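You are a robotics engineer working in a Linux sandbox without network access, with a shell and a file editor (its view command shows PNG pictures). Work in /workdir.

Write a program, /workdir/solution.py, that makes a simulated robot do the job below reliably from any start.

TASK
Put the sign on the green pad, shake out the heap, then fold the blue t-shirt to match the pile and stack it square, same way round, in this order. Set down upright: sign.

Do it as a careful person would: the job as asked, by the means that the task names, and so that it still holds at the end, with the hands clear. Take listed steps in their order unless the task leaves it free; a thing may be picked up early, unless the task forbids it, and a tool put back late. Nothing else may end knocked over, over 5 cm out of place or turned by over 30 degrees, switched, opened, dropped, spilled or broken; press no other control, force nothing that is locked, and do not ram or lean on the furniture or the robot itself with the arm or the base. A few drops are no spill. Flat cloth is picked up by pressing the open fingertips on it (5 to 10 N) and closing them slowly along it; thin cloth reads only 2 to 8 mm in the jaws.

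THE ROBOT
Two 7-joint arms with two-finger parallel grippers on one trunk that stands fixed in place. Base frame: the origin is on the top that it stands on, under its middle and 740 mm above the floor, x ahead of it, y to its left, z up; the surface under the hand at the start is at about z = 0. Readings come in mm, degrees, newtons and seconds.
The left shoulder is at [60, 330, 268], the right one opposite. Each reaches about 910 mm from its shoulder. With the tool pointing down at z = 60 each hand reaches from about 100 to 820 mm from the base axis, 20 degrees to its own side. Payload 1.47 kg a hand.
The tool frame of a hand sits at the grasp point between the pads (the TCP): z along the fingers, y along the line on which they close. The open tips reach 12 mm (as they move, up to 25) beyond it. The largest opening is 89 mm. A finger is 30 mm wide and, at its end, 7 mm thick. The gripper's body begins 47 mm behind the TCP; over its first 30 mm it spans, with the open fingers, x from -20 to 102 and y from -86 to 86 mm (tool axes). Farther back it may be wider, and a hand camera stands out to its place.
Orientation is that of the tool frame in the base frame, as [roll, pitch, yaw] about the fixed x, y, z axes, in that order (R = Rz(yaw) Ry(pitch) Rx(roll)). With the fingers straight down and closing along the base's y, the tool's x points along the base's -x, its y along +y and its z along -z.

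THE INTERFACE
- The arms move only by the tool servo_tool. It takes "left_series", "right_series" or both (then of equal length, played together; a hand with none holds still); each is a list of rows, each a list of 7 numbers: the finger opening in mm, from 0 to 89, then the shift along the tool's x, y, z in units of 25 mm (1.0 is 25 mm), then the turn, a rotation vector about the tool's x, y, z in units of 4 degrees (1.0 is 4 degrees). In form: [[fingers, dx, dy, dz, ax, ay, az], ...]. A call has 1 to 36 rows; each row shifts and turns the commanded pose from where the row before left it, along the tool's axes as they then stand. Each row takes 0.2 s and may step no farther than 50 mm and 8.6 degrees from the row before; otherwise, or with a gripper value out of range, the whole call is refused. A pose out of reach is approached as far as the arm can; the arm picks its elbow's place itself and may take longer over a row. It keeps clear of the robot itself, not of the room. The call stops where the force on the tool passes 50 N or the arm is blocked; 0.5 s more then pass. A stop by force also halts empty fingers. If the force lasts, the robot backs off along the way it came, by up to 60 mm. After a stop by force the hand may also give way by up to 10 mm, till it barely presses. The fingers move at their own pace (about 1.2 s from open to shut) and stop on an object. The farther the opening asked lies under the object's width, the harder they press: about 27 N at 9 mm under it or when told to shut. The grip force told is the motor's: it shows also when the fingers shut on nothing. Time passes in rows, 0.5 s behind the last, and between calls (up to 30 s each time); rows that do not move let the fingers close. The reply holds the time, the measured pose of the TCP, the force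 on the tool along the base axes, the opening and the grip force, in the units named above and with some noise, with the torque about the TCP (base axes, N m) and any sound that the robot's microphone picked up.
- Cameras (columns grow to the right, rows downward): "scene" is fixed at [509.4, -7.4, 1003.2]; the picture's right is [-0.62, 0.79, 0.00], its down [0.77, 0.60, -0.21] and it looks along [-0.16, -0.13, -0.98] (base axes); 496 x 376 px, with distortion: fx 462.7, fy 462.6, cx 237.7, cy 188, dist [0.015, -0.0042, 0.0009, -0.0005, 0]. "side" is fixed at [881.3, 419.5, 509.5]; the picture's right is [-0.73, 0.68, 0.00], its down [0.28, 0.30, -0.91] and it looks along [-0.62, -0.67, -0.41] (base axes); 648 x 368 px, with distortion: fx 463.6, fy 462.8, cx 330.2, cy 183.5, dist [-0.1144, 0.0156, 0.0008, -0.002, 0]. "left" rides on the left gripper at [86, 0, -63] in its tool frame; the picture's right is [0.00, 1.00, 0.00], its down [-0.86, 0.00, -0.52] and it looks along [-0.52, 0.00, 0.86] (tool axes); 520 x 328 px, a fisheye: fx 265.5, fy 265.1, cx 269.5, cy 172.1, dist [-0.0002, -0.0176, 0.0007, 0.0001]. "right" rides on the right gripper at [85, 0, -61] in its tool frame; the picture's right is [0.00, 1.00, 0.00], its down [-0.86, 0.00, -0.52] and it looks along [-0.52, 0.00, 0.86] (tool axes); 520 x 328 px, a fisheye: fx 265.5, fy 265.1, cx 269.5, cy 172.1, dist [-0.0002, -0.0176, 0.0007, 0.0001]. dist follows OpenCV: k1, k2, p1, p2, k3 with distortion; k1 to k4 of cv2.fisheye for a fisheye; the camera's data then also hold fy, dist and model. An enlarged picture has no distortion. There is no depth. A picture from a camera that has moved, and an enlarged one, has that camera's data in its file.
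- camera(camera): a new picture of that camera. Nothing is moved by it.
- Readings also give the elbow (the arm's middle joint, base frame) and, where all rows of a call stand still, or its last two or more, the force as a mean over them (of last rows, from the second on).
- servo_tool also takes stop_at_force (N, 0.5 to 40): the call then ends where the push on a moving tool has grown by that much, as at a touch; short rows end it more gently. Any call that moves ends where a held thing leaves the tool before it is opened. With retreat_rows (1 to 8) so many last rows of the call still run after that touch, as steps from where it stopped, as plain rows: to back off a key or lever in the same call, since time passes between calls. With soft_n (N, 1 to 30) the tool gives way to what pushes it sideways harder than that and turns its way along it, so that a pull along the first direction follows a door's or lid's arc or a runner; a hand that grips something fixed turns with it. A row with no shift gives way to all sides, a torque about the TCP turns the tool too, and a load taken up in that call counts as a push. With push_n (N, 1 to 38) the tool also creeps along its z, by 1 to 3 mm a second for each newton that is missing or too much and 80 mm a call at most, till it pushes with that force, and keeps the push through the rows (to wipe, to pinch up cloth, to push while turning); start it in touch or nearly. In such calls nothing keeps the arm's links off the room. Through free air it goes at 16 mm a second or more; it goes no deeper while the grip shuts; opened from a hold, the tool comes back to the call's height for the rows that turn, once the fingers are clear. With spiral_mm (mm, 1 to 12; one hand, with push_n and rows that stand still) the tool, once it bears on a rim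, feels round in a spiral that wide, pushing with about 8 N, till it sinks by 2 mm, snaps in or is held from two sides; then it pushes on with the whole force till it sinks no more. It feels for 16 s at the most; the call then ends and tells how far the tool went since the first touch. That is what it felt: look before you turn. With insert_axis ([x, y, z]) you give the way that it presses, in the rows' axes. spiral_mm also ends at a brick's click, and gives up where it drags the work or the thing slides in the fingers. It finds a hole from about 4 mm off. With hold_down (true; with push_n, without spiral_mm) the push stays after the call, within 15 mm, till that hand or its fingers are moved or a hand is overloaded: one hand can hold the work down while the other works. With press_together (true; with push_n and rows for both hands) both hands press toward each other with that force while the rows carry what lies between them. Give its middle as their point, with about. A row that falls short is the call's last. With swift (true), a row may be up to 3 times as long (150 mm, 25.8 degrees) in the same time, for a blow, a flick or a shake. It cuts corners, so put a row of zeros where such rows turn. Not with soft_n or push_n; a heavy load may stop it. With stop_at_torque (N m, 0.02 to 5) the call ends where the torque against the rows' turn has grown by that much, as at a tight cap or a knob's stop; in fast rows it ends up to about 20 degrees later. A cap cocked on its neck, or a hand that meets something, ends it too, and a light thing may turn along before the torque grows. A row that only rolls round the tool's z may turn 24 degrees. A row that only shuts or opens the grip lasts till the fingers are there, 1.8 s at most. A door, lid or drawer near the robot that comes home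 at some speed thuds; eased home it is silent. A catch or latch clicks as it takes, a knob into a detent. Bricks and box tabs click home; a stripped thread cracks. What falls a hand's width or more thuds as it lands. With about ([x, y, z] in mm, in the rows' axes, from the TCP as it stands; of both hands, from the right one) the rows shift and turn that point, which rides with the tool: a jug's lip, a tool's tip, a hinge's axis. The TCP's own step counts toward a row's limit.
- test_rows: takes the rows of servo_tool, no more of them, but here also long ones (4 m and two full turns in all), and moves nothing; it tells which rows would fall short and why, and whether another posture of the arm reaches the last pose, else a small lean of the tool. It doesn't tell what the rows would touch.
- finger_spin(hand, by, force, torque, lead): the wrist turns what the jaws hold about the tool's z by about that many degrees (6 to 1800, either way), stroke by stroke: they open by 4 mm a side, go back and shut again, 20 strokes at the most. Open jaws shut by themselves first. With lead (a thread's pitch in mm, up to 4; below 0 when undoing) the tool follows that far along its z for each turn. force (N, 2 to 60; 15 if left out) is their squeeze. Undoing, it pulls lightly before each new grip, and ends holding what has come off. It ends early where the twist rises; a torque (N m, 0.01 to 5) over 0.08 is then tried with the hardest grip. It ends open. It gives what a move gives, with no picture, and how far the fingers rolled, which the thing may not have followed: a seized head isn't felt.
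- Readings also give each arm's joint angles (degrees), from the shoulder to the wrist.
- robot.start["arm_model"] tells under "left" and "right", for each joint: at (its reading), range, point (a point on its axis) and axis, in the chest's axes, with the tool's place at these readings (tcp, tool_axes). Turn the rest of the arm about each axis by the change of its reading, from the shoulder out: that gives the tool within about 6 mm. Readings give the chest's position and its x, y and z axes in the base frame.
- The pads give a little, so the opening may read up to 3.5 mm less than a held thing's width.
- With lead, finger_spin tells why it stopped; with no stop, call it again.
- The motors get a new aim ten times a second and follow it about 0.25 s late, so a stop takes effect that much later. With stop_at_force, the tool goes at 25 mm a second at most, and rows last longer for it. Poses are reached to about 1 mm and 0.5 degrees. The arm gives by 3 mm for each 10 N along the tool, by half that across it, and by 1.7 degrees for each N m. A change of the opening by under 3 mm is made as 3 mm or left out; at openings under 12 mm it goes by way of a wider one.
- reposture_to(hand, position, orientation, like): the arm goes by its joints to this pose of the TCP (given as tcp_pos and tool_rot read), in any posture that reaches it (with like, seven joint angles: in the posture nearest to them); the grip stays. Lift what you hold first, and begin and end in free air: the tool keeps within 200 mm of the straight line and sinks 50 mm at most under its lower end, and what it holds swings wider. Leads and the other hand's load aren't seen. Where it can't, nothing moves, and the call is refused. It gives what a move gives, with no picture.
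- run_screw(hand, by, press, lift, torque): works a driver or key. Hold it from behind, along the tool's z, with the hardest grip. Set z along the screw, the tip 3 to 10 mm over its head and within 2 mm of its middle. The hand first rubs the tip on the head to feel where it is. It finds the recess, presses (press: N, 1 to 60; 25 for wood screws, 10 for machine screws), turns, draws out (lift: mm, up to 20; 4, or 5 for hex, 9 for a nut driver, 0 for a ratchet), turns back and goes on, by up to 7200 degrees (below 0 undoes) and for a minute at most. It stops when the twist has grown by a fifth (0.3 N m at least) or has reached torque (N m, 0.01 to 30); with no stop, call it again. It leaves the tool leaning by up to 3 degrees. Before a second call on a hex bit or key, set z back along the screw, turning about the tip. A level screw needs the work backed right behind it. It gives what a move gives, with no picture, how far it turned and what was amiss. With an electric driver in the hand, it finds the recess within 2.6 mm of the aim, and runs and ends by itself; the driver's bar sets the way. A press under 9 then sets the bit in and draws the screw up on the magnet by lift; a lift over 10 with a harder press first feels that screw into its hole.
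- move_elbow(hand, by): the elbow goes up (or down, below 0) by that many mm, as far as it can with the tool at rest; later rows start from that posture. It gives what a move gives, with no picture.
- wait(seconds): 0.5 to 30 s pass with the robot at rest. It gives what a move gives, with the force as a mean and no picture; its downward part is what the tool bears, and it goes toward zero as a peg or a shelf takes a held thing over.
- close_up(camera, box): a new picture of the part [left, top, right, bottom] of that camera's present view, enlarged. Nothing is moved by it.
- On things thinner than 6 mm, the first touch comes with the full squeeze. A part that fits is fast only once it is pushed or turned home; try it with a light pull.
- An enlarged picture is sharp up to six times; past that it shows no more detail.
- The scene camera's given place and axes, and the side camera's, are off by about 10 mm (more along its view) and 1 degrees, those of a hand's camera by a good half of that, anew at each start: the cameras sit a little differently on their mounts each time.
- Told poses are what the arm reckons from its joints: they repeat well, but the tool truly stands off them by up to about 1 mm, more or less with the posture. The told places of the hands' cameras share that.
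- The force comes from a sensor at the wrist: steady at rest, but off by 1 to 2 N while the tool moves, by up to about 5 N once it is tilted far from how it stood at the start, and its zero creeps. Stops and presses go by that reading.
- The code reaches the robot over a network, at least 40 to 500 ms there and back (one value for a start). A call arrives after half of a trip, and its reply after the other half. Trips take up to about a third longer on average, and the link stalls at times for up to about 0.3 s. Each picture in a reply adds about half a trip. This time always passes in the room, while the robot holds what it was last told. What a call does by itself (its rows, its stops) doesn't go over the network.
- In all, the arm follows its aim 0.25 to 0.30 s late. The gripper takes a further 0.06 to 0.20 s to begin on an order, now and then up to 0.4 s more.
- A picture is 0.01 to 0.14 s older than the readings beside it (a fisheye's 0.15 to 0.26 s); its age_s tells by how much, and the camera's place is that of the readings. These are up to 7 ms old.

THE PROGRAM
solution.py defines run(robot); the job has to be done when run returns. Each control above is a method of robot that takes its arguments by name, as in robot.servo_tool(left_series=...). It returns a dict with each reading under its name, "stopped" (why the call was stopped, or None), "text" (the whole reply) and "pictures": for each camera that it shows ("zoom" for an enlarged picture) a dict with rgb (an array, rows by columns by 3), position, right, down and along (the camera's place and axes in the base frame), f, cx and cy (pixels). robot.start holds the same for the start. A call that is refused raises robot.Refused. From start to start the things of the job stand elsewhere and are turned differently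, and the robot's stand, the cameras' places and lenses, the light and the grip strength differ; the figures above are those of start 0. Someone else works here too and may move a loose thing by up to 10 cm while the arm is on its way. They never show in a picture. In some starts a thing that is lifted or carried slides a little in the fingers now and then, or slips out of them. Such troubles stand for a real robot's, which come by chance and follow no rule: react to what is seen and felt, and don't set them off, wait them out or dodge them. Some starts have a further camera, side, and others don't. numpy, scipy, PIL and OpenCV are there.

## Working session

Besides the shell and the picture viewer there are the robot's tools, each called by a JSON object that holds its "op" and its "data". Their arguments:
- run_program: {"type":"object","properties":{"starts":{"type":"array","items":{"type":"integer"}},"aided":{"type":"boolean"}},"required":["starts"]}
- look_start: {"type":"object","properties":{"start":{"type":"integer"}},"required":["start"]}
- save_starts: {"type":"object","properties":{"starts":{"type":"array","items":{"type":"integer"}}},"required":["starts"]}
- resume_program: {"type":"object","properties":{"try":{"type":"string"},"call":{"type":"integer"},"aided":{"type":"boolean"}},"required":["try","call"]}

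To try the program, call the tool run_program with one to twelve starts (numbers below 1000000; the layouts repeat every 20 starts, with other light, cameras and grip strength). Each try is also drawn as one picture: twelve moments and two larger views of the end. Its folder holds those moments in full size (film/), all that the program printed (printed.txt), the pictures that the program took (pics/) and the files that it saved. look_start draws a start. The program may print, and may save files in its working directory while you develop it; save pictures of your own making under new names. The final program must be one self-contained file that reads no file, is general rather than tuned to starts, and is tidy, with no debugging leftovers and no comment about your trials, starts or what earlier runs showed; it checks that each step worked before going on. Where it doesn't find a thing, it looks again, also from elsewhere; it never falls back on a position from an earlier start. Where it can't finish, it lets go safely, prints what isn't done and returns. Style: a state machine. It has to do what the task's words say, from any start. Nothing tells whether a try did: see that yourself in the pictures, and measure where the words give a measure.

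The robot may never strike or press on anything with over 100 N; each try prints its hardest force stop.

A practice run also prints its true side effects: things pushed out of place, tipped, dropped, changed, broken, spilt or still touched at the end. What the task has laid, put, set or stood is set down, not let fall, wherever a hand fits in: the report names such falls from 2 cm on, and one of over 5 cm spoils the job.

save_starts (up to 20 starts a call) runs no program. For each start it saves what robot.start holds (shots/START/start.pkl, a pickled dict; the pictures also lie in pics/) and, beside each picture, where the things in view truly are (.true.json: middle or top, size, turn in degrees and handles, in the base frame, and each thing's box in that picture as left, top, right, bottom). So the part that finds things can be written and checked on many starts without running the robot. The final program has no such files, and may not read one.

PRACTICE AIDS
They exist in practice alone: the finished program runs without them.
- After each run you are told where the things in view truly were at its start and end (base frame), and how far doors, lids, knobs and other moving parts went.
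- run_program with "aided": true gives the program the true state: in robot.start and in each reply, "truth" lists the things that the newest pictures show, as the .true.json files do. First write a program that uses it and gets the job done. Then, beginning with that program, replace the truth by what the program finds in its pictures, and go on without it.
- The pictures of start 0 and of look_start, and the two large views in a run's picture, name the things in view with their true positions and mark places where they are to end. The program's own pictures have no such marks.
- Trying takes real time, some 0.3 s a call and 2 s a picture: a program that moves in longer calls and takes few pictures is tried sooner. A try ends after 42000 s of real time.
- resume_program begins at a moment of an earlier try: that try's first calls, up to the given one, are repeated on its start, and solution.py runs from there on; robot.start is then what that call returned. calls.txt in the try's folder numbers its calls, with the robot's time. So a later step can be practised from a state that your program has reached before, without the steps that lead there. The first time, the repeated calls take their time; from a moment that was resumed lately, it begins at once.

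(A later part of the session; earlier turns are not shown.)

```bash
cd /workdir; sed -n 1,420p src/job.py
```

```text
class Slipped(Exception):
    """A hand has lost the cloth, or was stopped while it carried it."""


def pair(middle, z, span, twists, direction=90.0, tilt=0.0):
    """Poses of both hands, a span apart; the left one lies in the given direction from the right one."""
    level_span, rise = span / 2 * toward(tilt)
    return {h: reach(h, middle + SIDE[h] * level_span * toward(direction), z - SIDE[h] * rise, twist)
            for h, twist in zip(HANDS, twists)}


def shake(poses):
    """Legs that jerk the hands down and up twice."""
    return [{"rows": 1}] + [{**{h: p - [0, 0, drop, 0, 0, 0] for h, p in poses.items()}, "step": 140}
                            for drop in (130, 0, 130, 0)] + [{"rows": 2}]


class Job:
    """Each state is a method that returns the next state."""

    def __init__(self, robot):
        self.arms = Arms(robot)
        self.eyes = Eyes(self.arms)
        self.visits = {}
        self.todo = ["put the sign on the pad", "shake out the heap", "fold the t-shirt", "stack it on the pile"]
        self.pile = self.pad = self.sign = self.spot = None
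        self.cloth = self.lie = None
        self.pile_top = 40.0
        self.far_edge = None
        self.rope_twist = -80.0

    # Finding things

    def survey(self):
        n = self.visits["survey"] - 1
        cameras = self.eyes.look_from({"left": reach("left", (340 + 50 * n, 200 - 70 * n), 560, 0, 25),
                                       "right": reach("right", (340 + 50 * n, -380 + 70 * n), 560, 0, 25)})
        if not self.find_pile(cameras):
            return self.survey
        spot = orange_spot(cameras[1], np.append(self.pile.centre, self.pile_top), 130)
        if spot is not None:
            shots = list(zip(HANDS, cameras))
            for views in CALIBRATION_VIEWS:
                poses = {h: self.eyes.aimed(h, spot + offset, twist, spot, aside)
                         for h, (offset, twist, aside) in zip(HANDS, views)}
                shots += zip(HANDS, self.eyes.look_from(poses))
            spot = self.eyes.calibrate(shots, spot)
            if spot is not None:
                self.spot, self.pile_top = spot[:2], spot[2]
        cameras = self.eyes.look_from({"left": self.eyes.over("left", (420, 200)),
                                       "right": self.eyes.over("right", self.pile.place((40, 0)), 430)})
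        if not self.find_pile(cameras[1:]):
            return self.survey
        table = blobs(morph(TopView(cameras, 0).bare, cv2.MORPH_OPEN, 10), 0)[0]
        self.far_edge = np.percentile([GRID[table[:, k], k, 0].max() for k in np.flatnonzero(table.sum(0) > 200)], 20)
        say("far edge", self.far_edge)  # dev
        return self.fetch_sign

    def find_pile(self, cameras):
        """The green pad, and the pile: the blue rectangle next to it."""
        pads = [Box.around(m) for m in blobs(TopView(cameras, PAD_TOP).green, 2500)]
        piles = [(Box.around(m), m) for m in blobs(morph(TopView(cameras, self.pile_top - 6).blue, cv2.MORPH_OPEN, 12), 6e4)]
        pairs = [(gap(pad.centre, pile.centre), pad, pile, mask) for pad in pads for pile, mask in piles
                 if pad.size[0] < 200 and area(mask) > 0.8 * pile.size.prod()]
        if not pairs:
            return False
        _, self.pad, self.pile, mask = min(pairs, key=lambda pair: pair[0])
        say("pad", self.pad.centre.round(), self.pad.size.round(), round(self.pad.heading, 1), "pile", self.pile.centre.round(), self.pile.size.round(), round(self.pile.heading, 1))  # dev
        return True

    def look_at_pile(self):
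        return self.find_pile(self.eyes.look_from({"right": self.eyes.over("right", self.pile.place((90, 20)), 430)}))

    def find_sign(self, cameras, base=0.0):
        """The sign's footprint: where it shows both at the level of its foot and at that of its top."""
        low, high = (morph(TopView(cameras, base + z).red, cv2.MORPH_CLOSE, 6) for z in (2, SIGN_SIZE[2] - 2))
        masks = blobs(ndimage.binary_fill_holes(low) & ndimage.binary_fill_holes(high), 600)
        boxes = [box for box in map(Box.around, masks) if box.size[0] < 130]
        say("sign", [(b.centre.round(), b.size.round(), round(b.heading, 1)) for b in boxes])  # dev
        return min(boxes, key=lambda box: np.abs(box.size - SIGN_SIZE[:2]).sum(), default=None)

    # The sign

    def fetch_sign(self):
        arms, n = self.arms, self.visits["fetch_sign"] - 1
        if self.sign is None:
            self.sign = self.find_sign(self.eyes.look_from({"right": self.eyes.over("right", (520, -180 + 120 * wrap(n, 3)))}))
            if self.sign is None:
                return self.fetch_sign
        twist = 80 + wrap(self.sign.heading - 80, 180)
        before, self.sign = self.sign, self.find_sign(self.hover(self.sign.centre, twist))
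        if self.sign is None or gap(self.sign.centre, before.centre) > 25:
            return self.fetch_sign
        twist += wrap(self.sign.heading - twist, 180)
        arms.go({"right": reach("right", self.sign.centre, 52, twist), "step": 50}, {"rows": 1})
        if arms.go({"right": reach("right", self.sign.centre, GRASP_HEIGHT, twist)}, step=6, stop_at_force=6):
            arms.go({"grip": {"right": SIGN_SIZE[1] - 7}})
            if self.holds_sign():
                return self.place_sign
        return self.leave_sign(70)

    def hover(self, xy, twist):
        self.arms.go({"right": reach("right", xy, 160, twist), "grip": {"right": 70}, "step": 110}, {"rows": 3})
        return [self.eyes.look("right")]

    def holds_sign(self):
        return self.arms.last["right_grasp_force"] > 5 and abs(self.arms.width("right") - SIGN_SIZE[1] + 1) < 5

    def place_sign(self):
        """Carries the sign low, clear of the pile, and lowers it till the pad bears it."""
        arms = self.arms
        away = toward(self.pad.heading + 90)
        away *= np.sign(away @ (self.pad.centre - self.pile.centre))
        goal, now = self.pad.centre + 6 * away, arms.aim["right"]
        twist, z = now[3] + wrap(self.pad.heading - now[3], 180), GRASP_HEIGHT + PAD_TOP + 19
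        lane = self.pad.place((np.clip(self.pad.local(now)[0], -130, 130), 0)) + 20 * away
        if arms.go({"right": arms.at_height("right", z), "step": 10}, {"right": reach("right", lane, z, twist)},
                   {"right": reach("right", goal + 14 * away, z, twist)}, {"right": reach("right", goal, z, twist)},
                   step=25) and self.holds_sign():
            arms.go({"right": arms.at_height("right", z - 26)}, step=2, stop_at_force=2.5)
        return self.leave_sign(SIGN_SIZE[1] + 9)

    def leave_sign(self, opening):
        arms = self.arms
        arms.go({"grip": {"right": opening}, "rows": 4}, {"right": arms.at_height("right", 75), "step": 25})
        return self.check_sign

    def check_sign(self):
        now = self.arms.aim["right"]
        cameras = self.hover(now, now[3])
        self.look_at_pile()
        self.sign = self.find_sign(cameras, PAD_TOP * (gap(now, self.pad.centre) < 60))
        if self.sign is None or (np.abs(self.pad.local(self.sign.centre)) > self.pad.size / 2 - [48, 11]).any():
            return self.fetch_sign
        if abs(self.sign.size[1] - SIGN_SIZE[1]) < 8:
            self.todo.remove("put the sign on the pad")
        return self.study

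    # Handling cloth

    def holds(self, *hands):
        return all(self.arms.grip[h] == 0 and self.arms.width(h) > 1 for h in hands)

    def pinch(self, grabs, jaw=50.0, surface=0.0, clear=100.0, push=6, lean=(0.0, 0.0), closing=(1, 1, 0.5, 0)):
        """Presses the open fingertips on the cloth and shuts them along it; a grab is a place and a twist."""
        arms = self.arms
        low = {h: reach(h, xy, surface + 4, twist, limits=(100, 635)) + [0, 0, 0, 0, *lean] for h, (xy, twist) in grabs.items()}
        high = {h: reach(h, p, surface + clear, p[3]) for h, p in low.items()}
        arms.go({**high, "grip": dict.fromkeys(low, jaw), "step": 100}, {"rows": 1}, {**low, "step": 40})
        if any(gap(arms.aim[h], p) > 10 or arms.aim[h][2] > p[2] + 40 for h, p in low.items()):
            return False
        if not arms.go(*[{"grip": dict.fromkeys(low, jaw * share)} for share in closing], push_n=push):
            arms.go({"grip": dict.fromkeys(low, 0)})
        return self.holds(*low)

    def let_go(self, *hands, opening=36, sweep=None):
        """Opens and rises; a sweep, which is a change of pose, first lays the pinched-up edge flat."""
        arms = self.arms
        legs = [] if sweep is None else [{**{h: arms.aim[h] + sweep * share for h in hands}, "step": 22}
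                                         for share in ([0.1, 0.1, 1, 0, 0.3, 0.3], 1)]
        ends = legs[-1] if legs else arms.aim
        arms.go({"grip": dict.fromkeys(hands, opening), "rows": 3}, *legs,
                {h: reach(h, ends[h], ends[h][2] + 90, ends[h][3]) for h in hands})

    def carry(self, *legs, **options):
        held = [h for h in HANDS if self.holds(h)]
        if not (self.arms.go(*legs, **options) or "stop_at_force" in options) or not self.holds(*held):
            raise Slipped

    def span(self):
        return np.linalg.norm(self.arms.aim["left"][:3] - self.arms.aim["right"][:3])

    def stretch(self, most):
        """Draws the hands apart till the cloth between them is taut; returns their distance."""
        aim = self.arms.aim
        apart = np.append(unit(aim["left"][:3] - aim["right"][:3]) * most / 2, [0, 0, 0])
        self.carry({h: aim[h] + SIDE[h] * apart for h in HANDS}, step=4.5, stop_at_force=3)
        say("span", round(self.span()))  # dev
        return self.span() - 4

    def find_cloth(self, cameras, z):
        view = TopView(cameras, z)
        on_table = GRID[..., 0] < self.far_edge
        view.bare &= on_table
        masks = blobs(view.blue & on_table & ~self.pile.region(25), 5000)
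        self.view = view  # dev
        return Cloth(view, masks[0]) if masks else None

    def see_cloth(self, places=None, z=520.0, possible=lambda lie: True):
        """Looks down on the given places and fits the flat t-shirt's outline to the cloth."""
        places = places or {"left": (400, 260), "right": (400, -40)}
        self.cloth = self.find_cloth(self.eyes.look_from({h: self.eyes.over(h, xy, z) for h, xy in places.items()}), 4)
        self.lie = self.cloth and Lie.find(self.cloth, possible)
        picture(self, self.view)  # dev
        return self.cloth

    def see_packet(self):
        places = {"left": (340, 260), "right": (340, -40)}
        self.cloth = self.find_cloth(self.eyes.look_from({h: self.eyes.over(h, xy) for h, xy in places.items()}), 10)
        packet = self.cloth and Packet(self.cloth, 90.0)
        self.lie = None; picture(self, self.view)  # dev
        say("packet", packet.centre.round(), packet.size.round(), round(packet.heading, 1), round(packet.excess))  # dev
        return packet

    def on_edge(self, lateral, end):
        """A place just inside the shoulder's edge (end 1) or the hem (end -1), as they really lie."""
        lie = self.lie.at_end(end)
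        along = end * toward(lie.turn + 90)
        height = np.interp(abs(lateral), *SHOULDER_LINE.T) if end > 0 else -LENGTH
        edge = self.cloth.edge(lie.place((lateral, height)), along, 70)
        return None if edge is None else edge - along * (24 if end > 0 else 18)

    def line_grabs(self, laterals):
        """Grabs at both ends of a line along the t-shirt, with the fingers shutting across it."""
        places = {h: self.on_edge(lateral, SIDE[h]) for h, lateral in laterals.items()}
        if any(xy is None or not 178 < gap(xy, SHOULDER[h]) < 720 for h, xy in places.items()):
            return None
        return {h: (xy, twist_for(h, xy, self.lie.turn) if h == "right" else self.lie.turn - 90) for h, xy in places.items()}

    # Shaking out

    def study(self):
        """Looks at the loose t-shirt and chooses the next step."""
        if not self.see_cloth():
            return self.study
        lie = self.lie
        if lie and lie.score > 600:
            flat = abs(lie.turn) < 20 and lie.shows((0, 0), 130) > 0.6 and lie.covered(130, -45, -620) > 0.97
            if flat and lie.face_up:
                return self.turn_over
            if flat or -20 < lie.turn < 75 and lie.face_up and lie.shows((-SEAM, -60), 70) > 0.6:
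                return self.take_side
        return self.take_tip

    def take_tip(self):
        """Takes the wearer's left sleeve by its end, or else what sticks out most, with the left hand."""
        if self.visits["take_tip"] > 1: flag(self)  # dev
        lie, tips = self.lie, self.cloth.tips()
        if lie and lie.score > 600:
            ends = [SLEEVE_END * [side, 1] for side in ((1, -1) if lie.face_up else (-1, 1))]
            tips = [self.cloth.corner(lie.place(end), unit(lie.place(end) - lie.place(SPOT)))
                    for end in ends if lie.shows(end, 60) > 0.7] + tips
        xy, inward = next((tip for tip in tips if 180 < gap(tip[0], SHOULDER["left"]) < 720), tips[0])
        out = radial("left", xy)
        twist = out + wrap(heading(inward) - out)
        twist, self.rope_twist = (twist, -80) if abs(twist - out) < 132 else (out + wrap(twist - out, 180), 100)
        say("tip", xy.round(), round(heading(inward)), "twist", round(twist), self.rope_twist)  # dev
        self.arms.go({"right": pose((300, -420), 420, -20), "step": 110})
        if self.pinch({"left": (xy, twist)}, clear=180):
            return self.draw_out
        self.let_go("left")
        return self.study

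    def draw_out(self):
        """Lets the t-shirt hang from one hand, shakes it and draws it out on the table like a rope."""
        arms = self.arms
        hand = "left" if self.holds("left") else "right"
        other, side = OTHER[hand], SIDE[hand]
        twist = self.rope_twist if hand == "left" else np.clip(arms.aim[hand][3], -100, 100)
        top = {hand: reach(hand, (LANE, 60 * side), 1020, twist - 50 * side)}
        self.carry({hand: arms.at_height(hand, max(arms.aim[hand][2], 250)), "step": 80},
                   {**top, other: pose((330, -400 * side), 420, -10 * side), "step": 100}, *shake(top))
        first, last = (-180, 460) if hand == "left" else (300, -220)
        self.carry({hand: reach(hand, (LANE, first), 800, twist - 50 * side)},
                   {hand: reach(hand, (LANE, first + 50 * side), 690, twist - 50 * side)},
                   {hand: reach(hand, (LANE, last), 350, twist)}, step=80)
        return self.take_end

    def take_end(self):
        """The free hand takes the end that hung lowest: the corner across from the one that is held."""
        holder = "left" if self.holds("left") else "right"
        hand, held = OTHER[holder], self.arms.aim[holder]
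        if not self.see_cloth({hand: (LANE, held[1] - SIDE[holder] * 440)}, 440):
            return self.draw_out
        xy, inward = self.cloth.grab(max(self.cloth.outline,
                                         key=lambda p: gap(p, held) * (SIDE[holder] * (held[1] - p[1]) > 0)))
        say("end", xy.round(), round(heading(inward)))  # dev
        if self.pinch({hand: (xy, twist_for(hand, xy, heading(inward)))}):
            return self.spread
        self.let_go(hand)
        return self.take_end

    def spread(self):
        """Shakes the t-shirt between both hands, first aslant so that no sleeve stays draped over it,
        and lays it away from the robot."""
        arms = self.arms
        twists, span = [arms.aim[h][3] for h in HANDS], self.span() + 50
        aslant = pair(vec(430, 110), 650, span, twists, tilt=60)
        aslant["left"][4:] += 45 * toward(-80)
        self.carry({h: arms.at_height(h, max(arms.aim[h][2], 250)) for h in HANDS}, aslant,
                   *shake({"right": aslant["right"]}), pair(vec(450, 110), 680, span + 10, twists), step=110)
        span = self.stretch(170)
        if span < 690 and self.visits["spread"] % 2:
            flag(self)  # dev
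            self.let_go("right")
            return self.draw_out
        y, far = span / 2 - 255, self.far_edge - 40
        self.carry(*shake(pair(vec(450, 110), 680, span, twists)),
                   pair(vec(205, y), 540, span - 10, twists), pair(vec(200, y), 480, span - 10, twists),
                   pair(vec(300, y), 405, span - 10, twists), pair(vec(far - 5, y), 120, span - 25, twists),
                   {**pair(vec(far, y), 25, span - 35, twists), "step": 45}, step=70)
        self.let_go("left")
        return self.take_shoulder

    def take_shoulder(self):
        """The left hand takes the shoulder on the side whose hem corner the right hand holds."""
        held = self.arms.aim["right"]
        lie = self.see_cloth({"left": (330, 130)}, 480, lambda lie: gap(lie.place(HEM_CORNER * [-1, 1]), held) < 220) and self.lie
        grabs = lie and lie.score > 600 and lie.shows((-SEAM, -60), 70) > 0.6 and self.line_grabs({"left": -SEAM})
        if not grabs:
            self.let_go("right")
            return self.study
        if self.pinch(grabs):
            return self.lay_flat
        self.let_go("left")
        return self.take_shoulder

    def take_side(self):
        """Takes the shoulder and the hem corner on the wearer's right."""
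        side = -1 if self.lie.face_up else 1
        grabs = self.line_grabs({"left": side * SEAM})
        corner = self.lie.place(HEM_CORNER * [side, 1])
        xy, inward = self.cloth.corner(corner, unit(corner - self.lie.place((0, -LENGTH + 300))))
        if not grabs or gap(xy, corner) > 90 or gap(xy, SHOULDER["right"]) < 178:
            return self.take_tip
        if self.pinch({**grabs, "right": (xy, twist_for("right", xy, heading(inward)))}):
            return self.lay_flat
        self.let_go(*HANDS)
        return self.study

    def lay_flat(self):
        """Shakes the t-shirt by one side and draws it over the table's far edge toward the robot."""
        arms = self.arms
        twists = (-90, np.clip(arms.aim["right"][3] - self.lie.turn, -60, 90))

        def at(x, y, z, span, tilt=7):
            return pair(vec(x, y), z, span, twists, 88.5, tilt)
        self.carry({h: arms.at_height(h, 200) for h in HANDS}, at(480, 70, 680, self.span() + 30), step=90)
        span = self.stretch(110)
        x, y = self.far_edge + 55, self.pile.centre[1] + self.pile.size[1] / 2 + 65 + span / 2
        self.carry(*shake(at(480, 70, 680, span)), at(x, y, 610, span), at(x, y, 130, span),
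                   {**at(x - 175, y, 70, span, 0), "step": 50}, {**at(215, y, 20, span - 5, 0), "step": 50}, step=80)
        self.let_go(*HANDS)
        return self.study

    def recover(self):
        """After a slip: one hand starts again with what it still holds."""
        flag(self)  # dev
        arms = self.arms
        held = [h for h in HANDS if self.holds(h)]
        self.let_go(*[h for h in HANDS if h not in held[:1]])
        return self.draw_out if held else self.study

    # Folding

    def turn_over(self):
        """Lifts the far fold line and lays the t-shirt face down with that side folded over."""
        if self.visits["turn_over"] == 1:  # dev
            self.todo.remove("shake out the heap")
        grabs = self.line_grabs(dict.fromkeys(HANDS, HALF_WIDTH + 5))
        say("grabs", grabs and {h: (g[0].round(), self.lie.local(g[0]).round(), round(g[1])) for h, g in grabs.items()})  # dev
        if grabs is None or not self.pinch(grabs, 40):
            self.let_go(*HANDS)
            return self.study
        aim, span = self.arms.aim, self.span()
        start, twists = (aim["left"][:2] + aim["right"][:2]) / 2, [aim[h][3] - self.lie.turn for h in HANDS]
        far, y = self.far_edge + 55, self.pile.centre[1] + self.pile.size[1] / 2 + 65 + span / 2

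        def at(x, z, extra=25):
            return pair(vec(x, y), z, span + extra, twists)
        self.carry(pair(start - [10, 0], 70, span + 10, twists), at(start[0] - 20, 330), at(560, 640), *shake(at(560, 640)),
                   at(far, 580), at(far, 140), {**at(far - 175, 80), "step": 50}, {**at(300, 40), "step": 50},
                   {**at(self.far_edge - 450, 16, 8), "step": 35}, step=80)
        self.let_go(*HANDS)
        return self.fold_side

    def near_crease(self):
        """The folded edge that faces the robot: its distance from the t-shirt's middle at the shoulder and at the hem."""
        lie = self.lie
        edges = [self.cloth.edge(lie.place((-HALF_WIDTH, y)), -toward(lie.turn)) for y in np.linspace(-90, -630, 13)]
        edges = np.array([lie.local(edge) for edge in edges if edge is not None])
        say("near", edges[:, 0].round().tolist())  # dev
        return np.polyval(np.polyfit(edges[:, 1], -edges[:, 0], 1), [-60, -LENGTH]) if len(edges) > 10 else None

    def fold_side(self):
        """Takes the far sleeve and hem corner and folds that side over."""
        self.see_cloth({"left": (380, 260), "right": (380, -40)}, possible=lambda lie: abs(lie.turn) < 25)
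        lie, near = self.lie, self.near_crease()
        far = V["width"] - near
        far[0] = np.clip(far[0], HALF_WIDTH - 10, HALF_WIDTH + 12)
        ends = lie.place(np.column_stack([far, [-60, -LENGTH]]))
        turn = heading(ends[0] - ends[1]) - 90
        across = toward(turn)
        lateral = min(310, lie.local((self.far_edge - 32, lie.place(SLEEVE_END)[1]))[0])
        corner = self.cloth.edge(lie.at_end(-1).place(HEM_CORNER + [0, 22]), across)
        places = {"left": self.on_edge(lateral, 1), "right": None if corner is None else corner - V["inset"] * across}
        say("grabs", {h: (g.round(), lie.local(g).round()) for h, g in places.items()}, near.round(), far.round())  # dev
        twists = {"left": turn - 90, "right": turn + 90}
        if not self.pinch({h: (places[h], twists[h]) for h in HANDS}, 40):
            self.let_go(*HANDS)
            return self.fold_side
        start = {h: self.arms.aim[h][:2] for h in HANDS}
        gathered, height = dict(zip(HANDS, V["take"])), dict(zip(HANDS, (17, 11)))

        def at(h, angle):
            c, s = toward(angle)
            flap = (start[h] - ends[0]) @ across
            arm = flap - gathered[h] * angle / 180
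            return reach(h, start[h] + (arm * c - flap) * across, height[h] * (angle / 180) + 4 + 0.8 * arm * s, twists[h])
        self.carry(*[{h: at(h, angle) for h in HANDS} for angle in range(30, 181, 30)], step=35)
        self.let_go(*HANDS, sweep=vec(*(-V["sweep0"] * across), -6, 0, 0, 0))
        return self.fold_hem

    def fold_hem(self):
        """Lifts the hem, which draws the collar within reach of both hands, and folds it over."""
        strip = self.see_packet()
        up = toward(strip.heading)
        twists = [strip.heading - 90 + twist for twist in (-10, 0)]
        hem = {h: self.cloth.edge(strip.place((-strip.size[0] / 2, -SIDE[h] * 105)), -up) for h in HANDS}
```

```bash
cd /workdir; sed -n 420,520p src/job.py; cat src/dev.py; cat mock.py
```

```text
        hem = {h: self.cloth.edge(strip.place((-strip.size[0] / 2, -SIDE[h] * 105)), -up) for h in HANDS}
        if not self.pinch({h: (hem[h] + V["hem"] * up, twist) for h, twist in zip(HANDS, twists)}, 40, 4):
            self.let_go(*HANDS)
            return self.fold_hem
        start, span = (self.arms.aim["left"][:2] + self.arms.aim["right"][:2]) / 2, self.span()

        def at(middle, z):
            return pair(middle, z, span + 4, twists, strip.heading - 90)
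        self.carry(at(start + 15 * up, 100), at(start - 10 * up, 340), {"rows": 3})
        cloth = self.find_cloth([self.eyes.look("left")], 4)
        outline = strip.local(cloth.outline)
        collar = outline[np.abs(outline[:, 1]) < 110, 0].max()
        self.cloth = cloth; picture(self, self.view); say("collar", strip.place((collar, 0)).round())  # dev
        crease, flap = collar - V["length"], strip.size[0] - V["length"] - 38 - V["hem"]
        self.carry(*[at(strip.place((crease + flap * c, 0)), 26 + flap * s)
                     for c, s in ((-0.1, 0.95), (0.35, 0.72), (0.72, 0.38), (0.93, 0.12), (1, 0))], step=35)
        self.let_go(*HANDS, sweep=vec(*(V["sweep1"] * up), V["h1"] - 26, 0, 0, 0))
        return self.stack

    def stack(self):
        """Takes the packet through all layers at its open end, lets it hang and lays it face up on the pile."""
        packet = self.see_packet()
        self.look_at_pile()
        up, jaw = toward(packet.heading), V["jaw"]
        twists = [packet.heading - 90 + twist for twist in (0, 10)]
        aside = packet.size[1] / 2 - V["aside"]
        edges = {h: self.cloth.edge(packet.below_collar(25, SIDE[h] * aside), up) for h in HANDS}
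        say("edges", [packet.local(e).round() for e in edges.values()])  # dev
        if not self.pinch({h: (edges[h] - (jaw / 2 - 3) * up, twist) for h, twist in zip(HANDS, twists)},
                          jaw, 6, push=8, lean=-V["lean"] * up, closing=(1, 1, 1, 0.66, 0.66, 0.33, 0.33, 0)):
            self.let_go(*HANDS, opening=jaw)
            return self.stack
        peek(self)  # dev
        pile, top, span = self.pile, self.pile_top + 9, self.span()
        turn = pile.heading - packet.heading
        depth = packet.size[0] / 2 - np.mean([packet.local(edge)[0] for edge in edges.values()]) + jaw - 3
        hanging = packet.size[0] - depth

        def at(middle, z, share=1.0):
            return pair(middle, z, span + 4, np.add(twists, share * turn), packet.heading + 90 + share * turn)
        self.carry(at(packet.below_collar(depth - 10), 90, 0), at(packet.below_collar(depth + 110), 250, 0),
                   at(packet.below_collar(depth + 170), 400, 0), {"rows": 2})
        peek(self)  # dev
        far = pile.size[0] / 2 - 2 - (372 - packet.size[0]) / 2
        self.carry(at(pile.place((-10, 160)), 410, 0.6), at(pile.place((far - 60, 0)), 390),
                   {**at(pile.place((far - 10, 0)), top + hanging + 35), "step": 25}, {"rows": 2})
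        peek(self)  # dev
        self.carry(at(pile.place((far - 10, 0)), top + hanging - 5), at(pile.place((far - hanging + 45, 0)), top + 70),
                   {**at(pile.place((far - hanging + 4, 0)), top + 20), "step": 20}, step=35)
        peek(self)  # dev
        back = -toward(pile.heading)
        self.let_go(*HANDS, opening=V["open"], sweep=vec(*(V["sweep2"] * back), V["h2"] - 20, 0, *(15 * back)) if V["sweep2"] else None)
        return self.check_stack

    def check_stack(self):
        cameras = self.eyes.look_from({"left": pose((330, 200), 400, -20), "right": self.eyes.over("right", self.pile.place((-20, 0)), 500)})[1:]
        view = TopView(cameras, self.pile_top + 18)
        packet = Packet(Cloth(view, blobs(morph(view.blue, cv2.MORPH_OPEN, 8), 6e4)[0]), self.pile.heading + 180)
        say("stack", self.pile.local(packet.centre).round(), packet.size.round(), round(wrap(packet.heading - self.pile.heading - 180), 1), round(packet.excess))  # dev
        peek(self)  # dev
        return self.brush if self.visits["check_stack"] == 1 else None

    def brush(self):
        """Strokes the shoulders flat."""
        pile, top = self.pile, self.pile_top + 9

        def at(along, z, lean=0.0):
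            poses = pair(pile.place((along, 0)), z, 220, (pile.heading - 90, pile.heading - 80), pile.heading + 90)
            return {h: p - [0, 0, 0, 0, *(lean * toward(pile.heading))] for h, p in poses.items()}
        self.arms.go({**at(-20, top + 110), "grip": dict.fromkeys(HANDS, 14), "step": 100}, {"rows": 1}, at(-40, top + V["h3"]),
                     {**at(-175, top + V["h3"], 15), "step": 20}, at(-175, top + 110))
        return self.check_stack



LANE = 420.0
SEAM = 198.0
HALF_WIDTH = 143.0
GRASP_HEIGHT = 15.0
CALIBRATION_VIEWS = (
    (((-100, 430, 330), 20, (0.5, -0.1)), ((-20, 0, 440), 50, (0.4, -0.1))),
    (((-40, 450, 470), -20, (0.7, -0.2)), ((-100, -170, 240), 20, (-0.5, -0.2))),
    (((-40, 430, 400), -45, (0.0, 0.0)), ((-20, 0, 160), 0, (0.0, -0.2))),
    (((40, 340, 240), -60, (0.5, -0.2)), ((-30, -40, 260), -55, (-0.4, 0.0))),
    (((20, 420, 270), -115, (-0.4, -0.1)), ((0, 20, 330), -100, (0.5, -0.2))),
)

import pickle, os, sys, re, json, time
T0 = time.time()
START = int(re.search(r"start(\d+)", os.getcwd()).group(1)) if "start" in os.getcwd() else 0
MOCK = os.getcwd().startswith("/tmp")
class Rec:
    """records every call for development"""
    def __init__(self, robot, limit=1e9):
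        self._r = robot; self.start = robot.start; self.Refused = robot.Refused; self.log = []; self.limit = limit; self.full = False
        self._save("start", {}, robot.start)
    def _save(self, name, kw, r):
        self.log.append((name, kw, {k: ({c: {a: b for a, b in p.items() if a != "rgb"} for c, p in v.items()} if k == "pictures" else v) for k, v in r.items()}, time.time() - T0))
        pickle.dump(self.log, open("rec.pkl", "wb"))
        for c, p in r.get("pictures", {}).items():
            os.makedirs("raw", exist_ok=True)
            pickle.dump(p, open(f"raw/{len(self.log)-1:03d}_{c}.pkl", "wb"))
        for t in r.get("truth", None) or []:
            if name == "camera" and t.get("name", "").startswith("blue"):
                say(f"   #{len(self.log)-1} truth", np.array(t["own_corners"]).astype(int).tolist(), "neck", np.array(t["neck"]).astype(int).tolist(), "top", t["top_z"], "open", t["lies_open"])
                if self.full: say("     ", {k: v for k, v in t.items() if k not in ("own_corners", "neck", "box")})
    def __getattr__(self, name):
        if name.startswith("__"): raise AttributeError(name)
        def f(**kw):
            if time.time() - T0 > self.limit or os.path.exists("/workdir/STOP") or (not MOCK and len(os.listdir("/workdir/flags")) >= BATCH): raise TimeoutError
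            r = getattr(self._r, name)(**kw); self._save(name, kw, r); return r
        return f
LOGF = open("log.txt", "w")
def say(*x):
    print(*x, file=LOGF, flush=True)
def log(a, tag, hands=HANDS):
    r = a.last
    say(f" #{len(a.robot.log)-1} {sys._getframe(2).f_code.co_name} real {time.time()-T0:.0f} t={r.get('time')}", (r.get('stopped') or '')[:70], *[l[:230] for l in r["text"].split("\n") if "reach" in l or "sound" in l],
        *[f"| {h[0]} {a.measured(h, a.aim[h][3]).round().astype(int).tolist()} F{r.get(h+'_force')} w{r.get(h+'_gripper_width')}" for h in hands])
def keep(job, name):
    os.makedirs("states", exist_ok=True)
    d = {k: v for k, v in job.__dict__.items() if k not in ("arms", "eyes", "cameras", "view")}
    plain = lambda v: ("Box", v.centre, v.size, v.heading) if isinstance(v, Box) else v
    pickle.dump(dict(job={k: plain(v) for k, v in d.items() if not isinstance(v, (Lie, Cloth)) and not callable(v)}, aim=job.arms.aim, grip=job.arms.grip, fix=job.eyes.fix, table=job.eyes.table, mount=job.eyes.mount),
                open(f"states/{len(job.arms.robot.log)-1:03d}_{name}.pkl", "wb"))
def restore(robot, path):
    s = pickle.load(open(path, "rb"))
    job = Job.__new__(Job); job.arms = Arms(robot); job.eyes = Eyes.__new__(Eyes); job.eyes.arms = job.arms
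    job.__dict__.update({k: Box(*v[1:]) if isinstance(v, tuple) and v and isinstance(v[0], str) and v[0] == "Box" else v for k, v in s["job"].items()})
    job.cloth = job.lie = None
    job.arms.aim, job.arms.grip = s["aim"], s["grip"]
    job.eyes.fix, job.eyes.table, job.eyes.mount = s["fix"], s["table"], s["mount"]
    return job
def drive(job, state, stop=()):
    while state and state.__name__ not in stop:
        name = state.__name__
        job.visits[name] = job.visits.get(name, 0) + 1
        say("==", name, job.visits[name]); keep(job, name)
        job.arms.robot.full = name == "check_stack"
        if job.visits[name] > 7: break
        try: state = state()
        except Slipped: say("SLIPPED"); state = job.recover
def guarded(f):
    def run(robot):
        try: f(robot)
        except TimeoutError: say("TIMEOUT"); print("timeout")
        except Exception as e:
            import traceback; say(traceback.format_exc()); print("EXC", repr(e)[:100])
            if MOCK: raise
        flag(None)
    return run
BATCH = 6
def flag(job):
    if not MOCK: open(f"/workdir/flags/{START}", "w").close()
def peek(job):
    r = job.arms.robot
    try: r.camera(camera="side")
    except r.Refused: r.camera(camera="scene")
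def picture(job, view):
    n = len(job.arms.robot.log) - 1; c, l = job.cloth, job.lie
    if c: say(f"   #{n} cloth area {area(c.mask):.0f} ink {area(c.ink):.0f}", *([f"lie {l.origin.round()} turn {wrap(l.turn):.1f} score {l.score:.0f} stray {l.stray:.0f} up {l.face_up} neck {l.shows((0, 0), 130):.2f} hem {l.shows((0, -LENGTH), 200):.2f} seam {l.shows((-198, -60), 70):.2f} cov {l.covered(130, -45, -620):.3f}"] if l else []))
    u, w, br = np.moveaxis(view.tone + vec(-.6, -.19, 5.0), -1, 0); r = br - (u + w) / 3
    im = np.ascontiguousarray(np.clip(np.exp(np.stack([r + u, r + w, r], -1)) - 4, 0, 255).astype(np.uint8))
    P = lambda p: tuple(np.rint(cell(p)[::-1]).astype(int).tolist())
    if c:
        for p, f in zip(c.outline, c.free): cv2.circle(im, P(p), 0, (255, 255, 255) if f else (255, 0, 255), -1)
    if l:
        for p, m in zip(l.place(MODEL), l.met): cv2.circle(im, P(p), 1, (0, 255, 0) if m else (0, 0, 255), -1)
    os.makedirs("seen", exist_ok=True); cv2.imwrite(f"seen/{n:03d}.png", im[40:380, 210:660][::-1, ::-1])
"""kinematic mock with a crude renderer and a scripted cloth"""
import sys,os,pickle,json,shutil,numpy as np,cv2
from scipy.spatial.transform import Rotation as Ro
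st=int(sys.argv[1]); shutil.rmtree(f'/tmp/m/start{st}',ignore_errors=True); os.makedirs(f'/tmp/m/start{st}'); os.chdir(f'/tmp/m/start{st}')
G={}; exec(open(sys.argv[2] if len(sys.argv)>2 else '/workdir/solution.py').read(),G)
S=pickle.load(open(f'/workdir/shots/{st%20}/start.pkl','rb'))
tr={}
for f in ('scene','side','right'):
    for t in json.load(open(f'/workdir/shots/{st%20}/pics/000_{f}.true.json'))['things']: tr.setdefault(t['name'],t)
turned,vec,OUT=G['turned'],G['vec'],G['OUTLINE']; L=G['LENGTH']
rng=np.random.default_rng(st)
def rect(c,s,yaw): return np.array(c[:2])+turned(vec([1,1],[-1,1],[-1,-1],[1,-1])*s[:2]/2,yaw)
def layer(items):
    im=np.zeros((2000,1400,4),np.uint8)
    for poly,col in items:
        if len(poly)==3 and np.isscalar(poly[0]): cv2.circle(im,(int(poly[0]+300),int(poly[1]+1100)),int(poly[2]),(*col,255),-1)
        else: cv2.fillPoly(im,[np.rint(np.asarray(poly)+[300,1100]).astype(np.int32)],(*col,255))
    return im
BLUE=(52,78,118)
def clip(poly,n,d):
    out=[]
    for p,q in zip(poly,np.roll(poly,-1,0)):
        a,b=p@n-d,q@n-d
        if a<=0: out.append(p)
        if a*b<0: out.append(p+(q-p)*a/(a-b))
    return np.array(out)
def shirt(poly,o,t):
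    P=lambda q:o+turned(q,t); c=P(vec(0,-240))
    return [(P(poly),BLUE),(P(vec([-60,-160],[60,-160],[60,-185],[-60,-185])),(200,200,195)),((*c,46),(200,200,195)),((*c,38),BLUE),((*c,17),(225,130,40))]
class R:
    Refused=ValueError; start=S
    def __init__(s):
        s.p={h:np.array(S[h+'_tcp_pos']) for h in('left','right')}; s.R={h:Ro.from_euler('xyz',S[h+'_tool_rot'],degrees=True).as_matrix() for h in s.p}; s.t=0
        s.w={h:89. for h in s.p}; s.stage=0; s.held=False; s.sign=[np.array(tr['sign']['centre'][:2]),tr['sign']['yaw'],0]; s.mount={}; s.rays={}
        for h in s.p:
            c=G['Camera'](S['pictures'][h]); s.mount[h]=(s.R[h].T@(c.pos-s.p[h]),c.axes@s.R[h],rng.normal(size=6)*[.45,.45,.45,4,4,4])
            v,u=np.indices(c.rgb.shape[:2]); u=(u-c.c[0])/c.f[0]; v=(v-c.c[1])/c.f[1]; r=np.hypot(u,v)+1e-9; t=r.copy(); k=c.dist
            for _ in range(8): t=r/np.polyval([k[3],k[2],k[1],k[0],1],t*t)
            s.rays[h]=np.stack([u/r*np.sin(t),v/r*np.sin(t),np.cos(t)],-1)
    def tip(s,h): return s.p[h]+25*s.R[h][:,2]
    def rep(s,txt=''):
        r=dict(S); r.pop('pictures'); r['text']=txt; r['time']=round(s.t,1); r['stopped']=None
        for h in s.p:
            r[h+'_tcp_pos']=s.p[h].tolist(); r[h+'_tool_rot']=Ro.from_matrix(s.R[h]).as_euler('xyz',degrees=True).tolist()
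            r[h+'_gripper_width']=25.5 if s.held and h=='right' else max(s.w[h],4.); r[h+'_grasp_force']=25 if r[h+'_gripper_width']>s.w[h] else 0
        return r
    def servo_tool(s,swift=False,**k):
        txt=''; assert not (swift and 'push_n' in k)
        for h in s.p:
            rows=k.get(h+'_series') or []
            assert len(rows)<=36
            for x in rows:
                m=3 if swift else 1
                assert np.linalg.norm(x[1:4])*25<=50*m and np.linalg.norm(x[4:])*4<=8.6*m and 0<=x[0]<=89,(x,swift)
                s.p[h]=s.p[h]+s.R[h]@np.array(x[1:4])*25; s.R[h]=s.R[h]@Ro.from_rotvec(np.array(x[4:])*4,degrees=True).as_matrix(); s.w[h]=x[0]
                z=s.R[h][:,2]; w=s.p[h]-247*z-G['SHOULDER'][h]; al=w@z; d=np.hypot(al,np.linalg.norm(w-al*z)-76)
                if d>640: txt+=f'{h} reach {d:.0f} {s.tip(h).round()} '
                if s.tip(h)[2]<-.5: txt+=f'reach BELOW {h} '
                if h=='right':
                    if s.held and x[0]>26: s.held=False; s.sign=[s.tip(h)[:2],G['heading'](s.R[h][:,0]),6]
                    elif x[0]<25 and np.linalg.norm(s.tip(h)-[*s.sign[0],18])<12: s.held=True
            if rows: n=len(rows)
        if 'push_n' in k: s.stage+=1; s.t+=2
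        s.t+=n*.2+.9
        return s.rep(txt)
    def scene(s):
        p=tr.get('folded tour t-shirt',dict(centre=[375,-426,35],yaw=91)); pad=tr['green pad']; o=np.array(p['centre'][:2])+turned(vec(0,186),p['yaw'])
        folded=lambda:clip(clip(clip(OUT,vec(1,0),143),vec(-1,0),143),vec(0,-1),372)
        st=s.stage; O=vec(420-20*(st>3),440)
        if st==0: cloth=[((386,15,105),BLUE),(rect((450,110),vec(110,70),50),BLUE)]
        elif st==1: cloth=[(vec([380,-60],[410,-60],[470,150],[470,450],[330,450],[330,30],[370,20]),BLUE)]
        elif st==2: cloth=shirt(clip(OUT,G['unit']((504,-598)),G['unit']((504,-598))@vec(363,-168)+10),vec(400,330),46)
        elif st==3: cloth=shirt(clip(OUT,vec(-1,0),215),O,0)
        elif st==4: cloth=shirt(clip(OUT,vec(-1,0),143),vec(330,437),0)[:1]
        elif st==5: cloth=shirt(clip(clip(OUT,vec(-1,0),143),vec(1,0),143),vec(330,437),1)[:1]
        elif st==6: cloth=shirt(clip(clip(clip(OUT,vec(-1,0),143),vec(1,0),143),vec(0,-1),356),vec(330,220),1)[:1]
        else: cloth=[]
        if st in(3,4): cloth[0]=(clip(cloth[0][0],vec(1,0),662),BLUE)
        sg=[] if s.held else [(s.sign[2]+z,layer([(rect(s.sign[0],vec(80,26),s.sign[1]),(190,55,50))])) for z in(0,10,20,30,40)]
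        out=[(0,layer([(vec([-140,-900],[655,-900],[655,510],[-140,510]),(200,165,108))])),(3,layer(cloth)),(6,layer([(rect(pad['top'],vec(130,56),pad['yaw']),(85,130,95))])),
             *sg,(20,layer(shirt(folded(),o+[-6,8],p['yaw']-2))),(37,layer(shirt(folded(),o,p['yaw'])))]
        if st>6: out.append((55,layer(shirt(folded(),o+[4,-3],p['yaw']))))
        return sorted(out,key=lambda x:x[0])
    def camera(s,camera):
        s.t+=.2; pic=dict(S['pictures'][camera])
        if camera in s.p:
            o,ax,f=s.mount[camera]; pic['position']=s.p[camera]+s.R[camera]@o; pic['right'],pic['down'],pic['along']=ax@s.R[camera].T
            c=G['Camera'](pic,f); d=s.rays[camera]@c.axes; im=np.full(d.shape,(140,140,135),np.float32)
            for z,lay in s.scene():
                q=c.pos+d*((z-c.pos[2])/np.minimum(d[...,2],-1e-3))[...,None]
                m=cv2.remap(lay,(q[...,0]+300).astype(np.float32),(q[...,1]+1100).astype(np.float32),cv2.INTER_LINEAR).astype(np.float32)
                im=im*(1-m[...,3:]/255)+m[...,:3]
            pic['rgb']=np.clip(im+rng.normal(size=im.shape)*2,0,255).astype(np.uint8)
        return dict(stopped=None,text='',pictures={camera:pic})
    def wait(s,seconds): s.t+=seconds; return s.rep()
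r=R(); G['run'](r); print('mock end t',round(r.t),'true fix',{h:m[2].round(2).tolist() for h,m in r.mount.items()})
```

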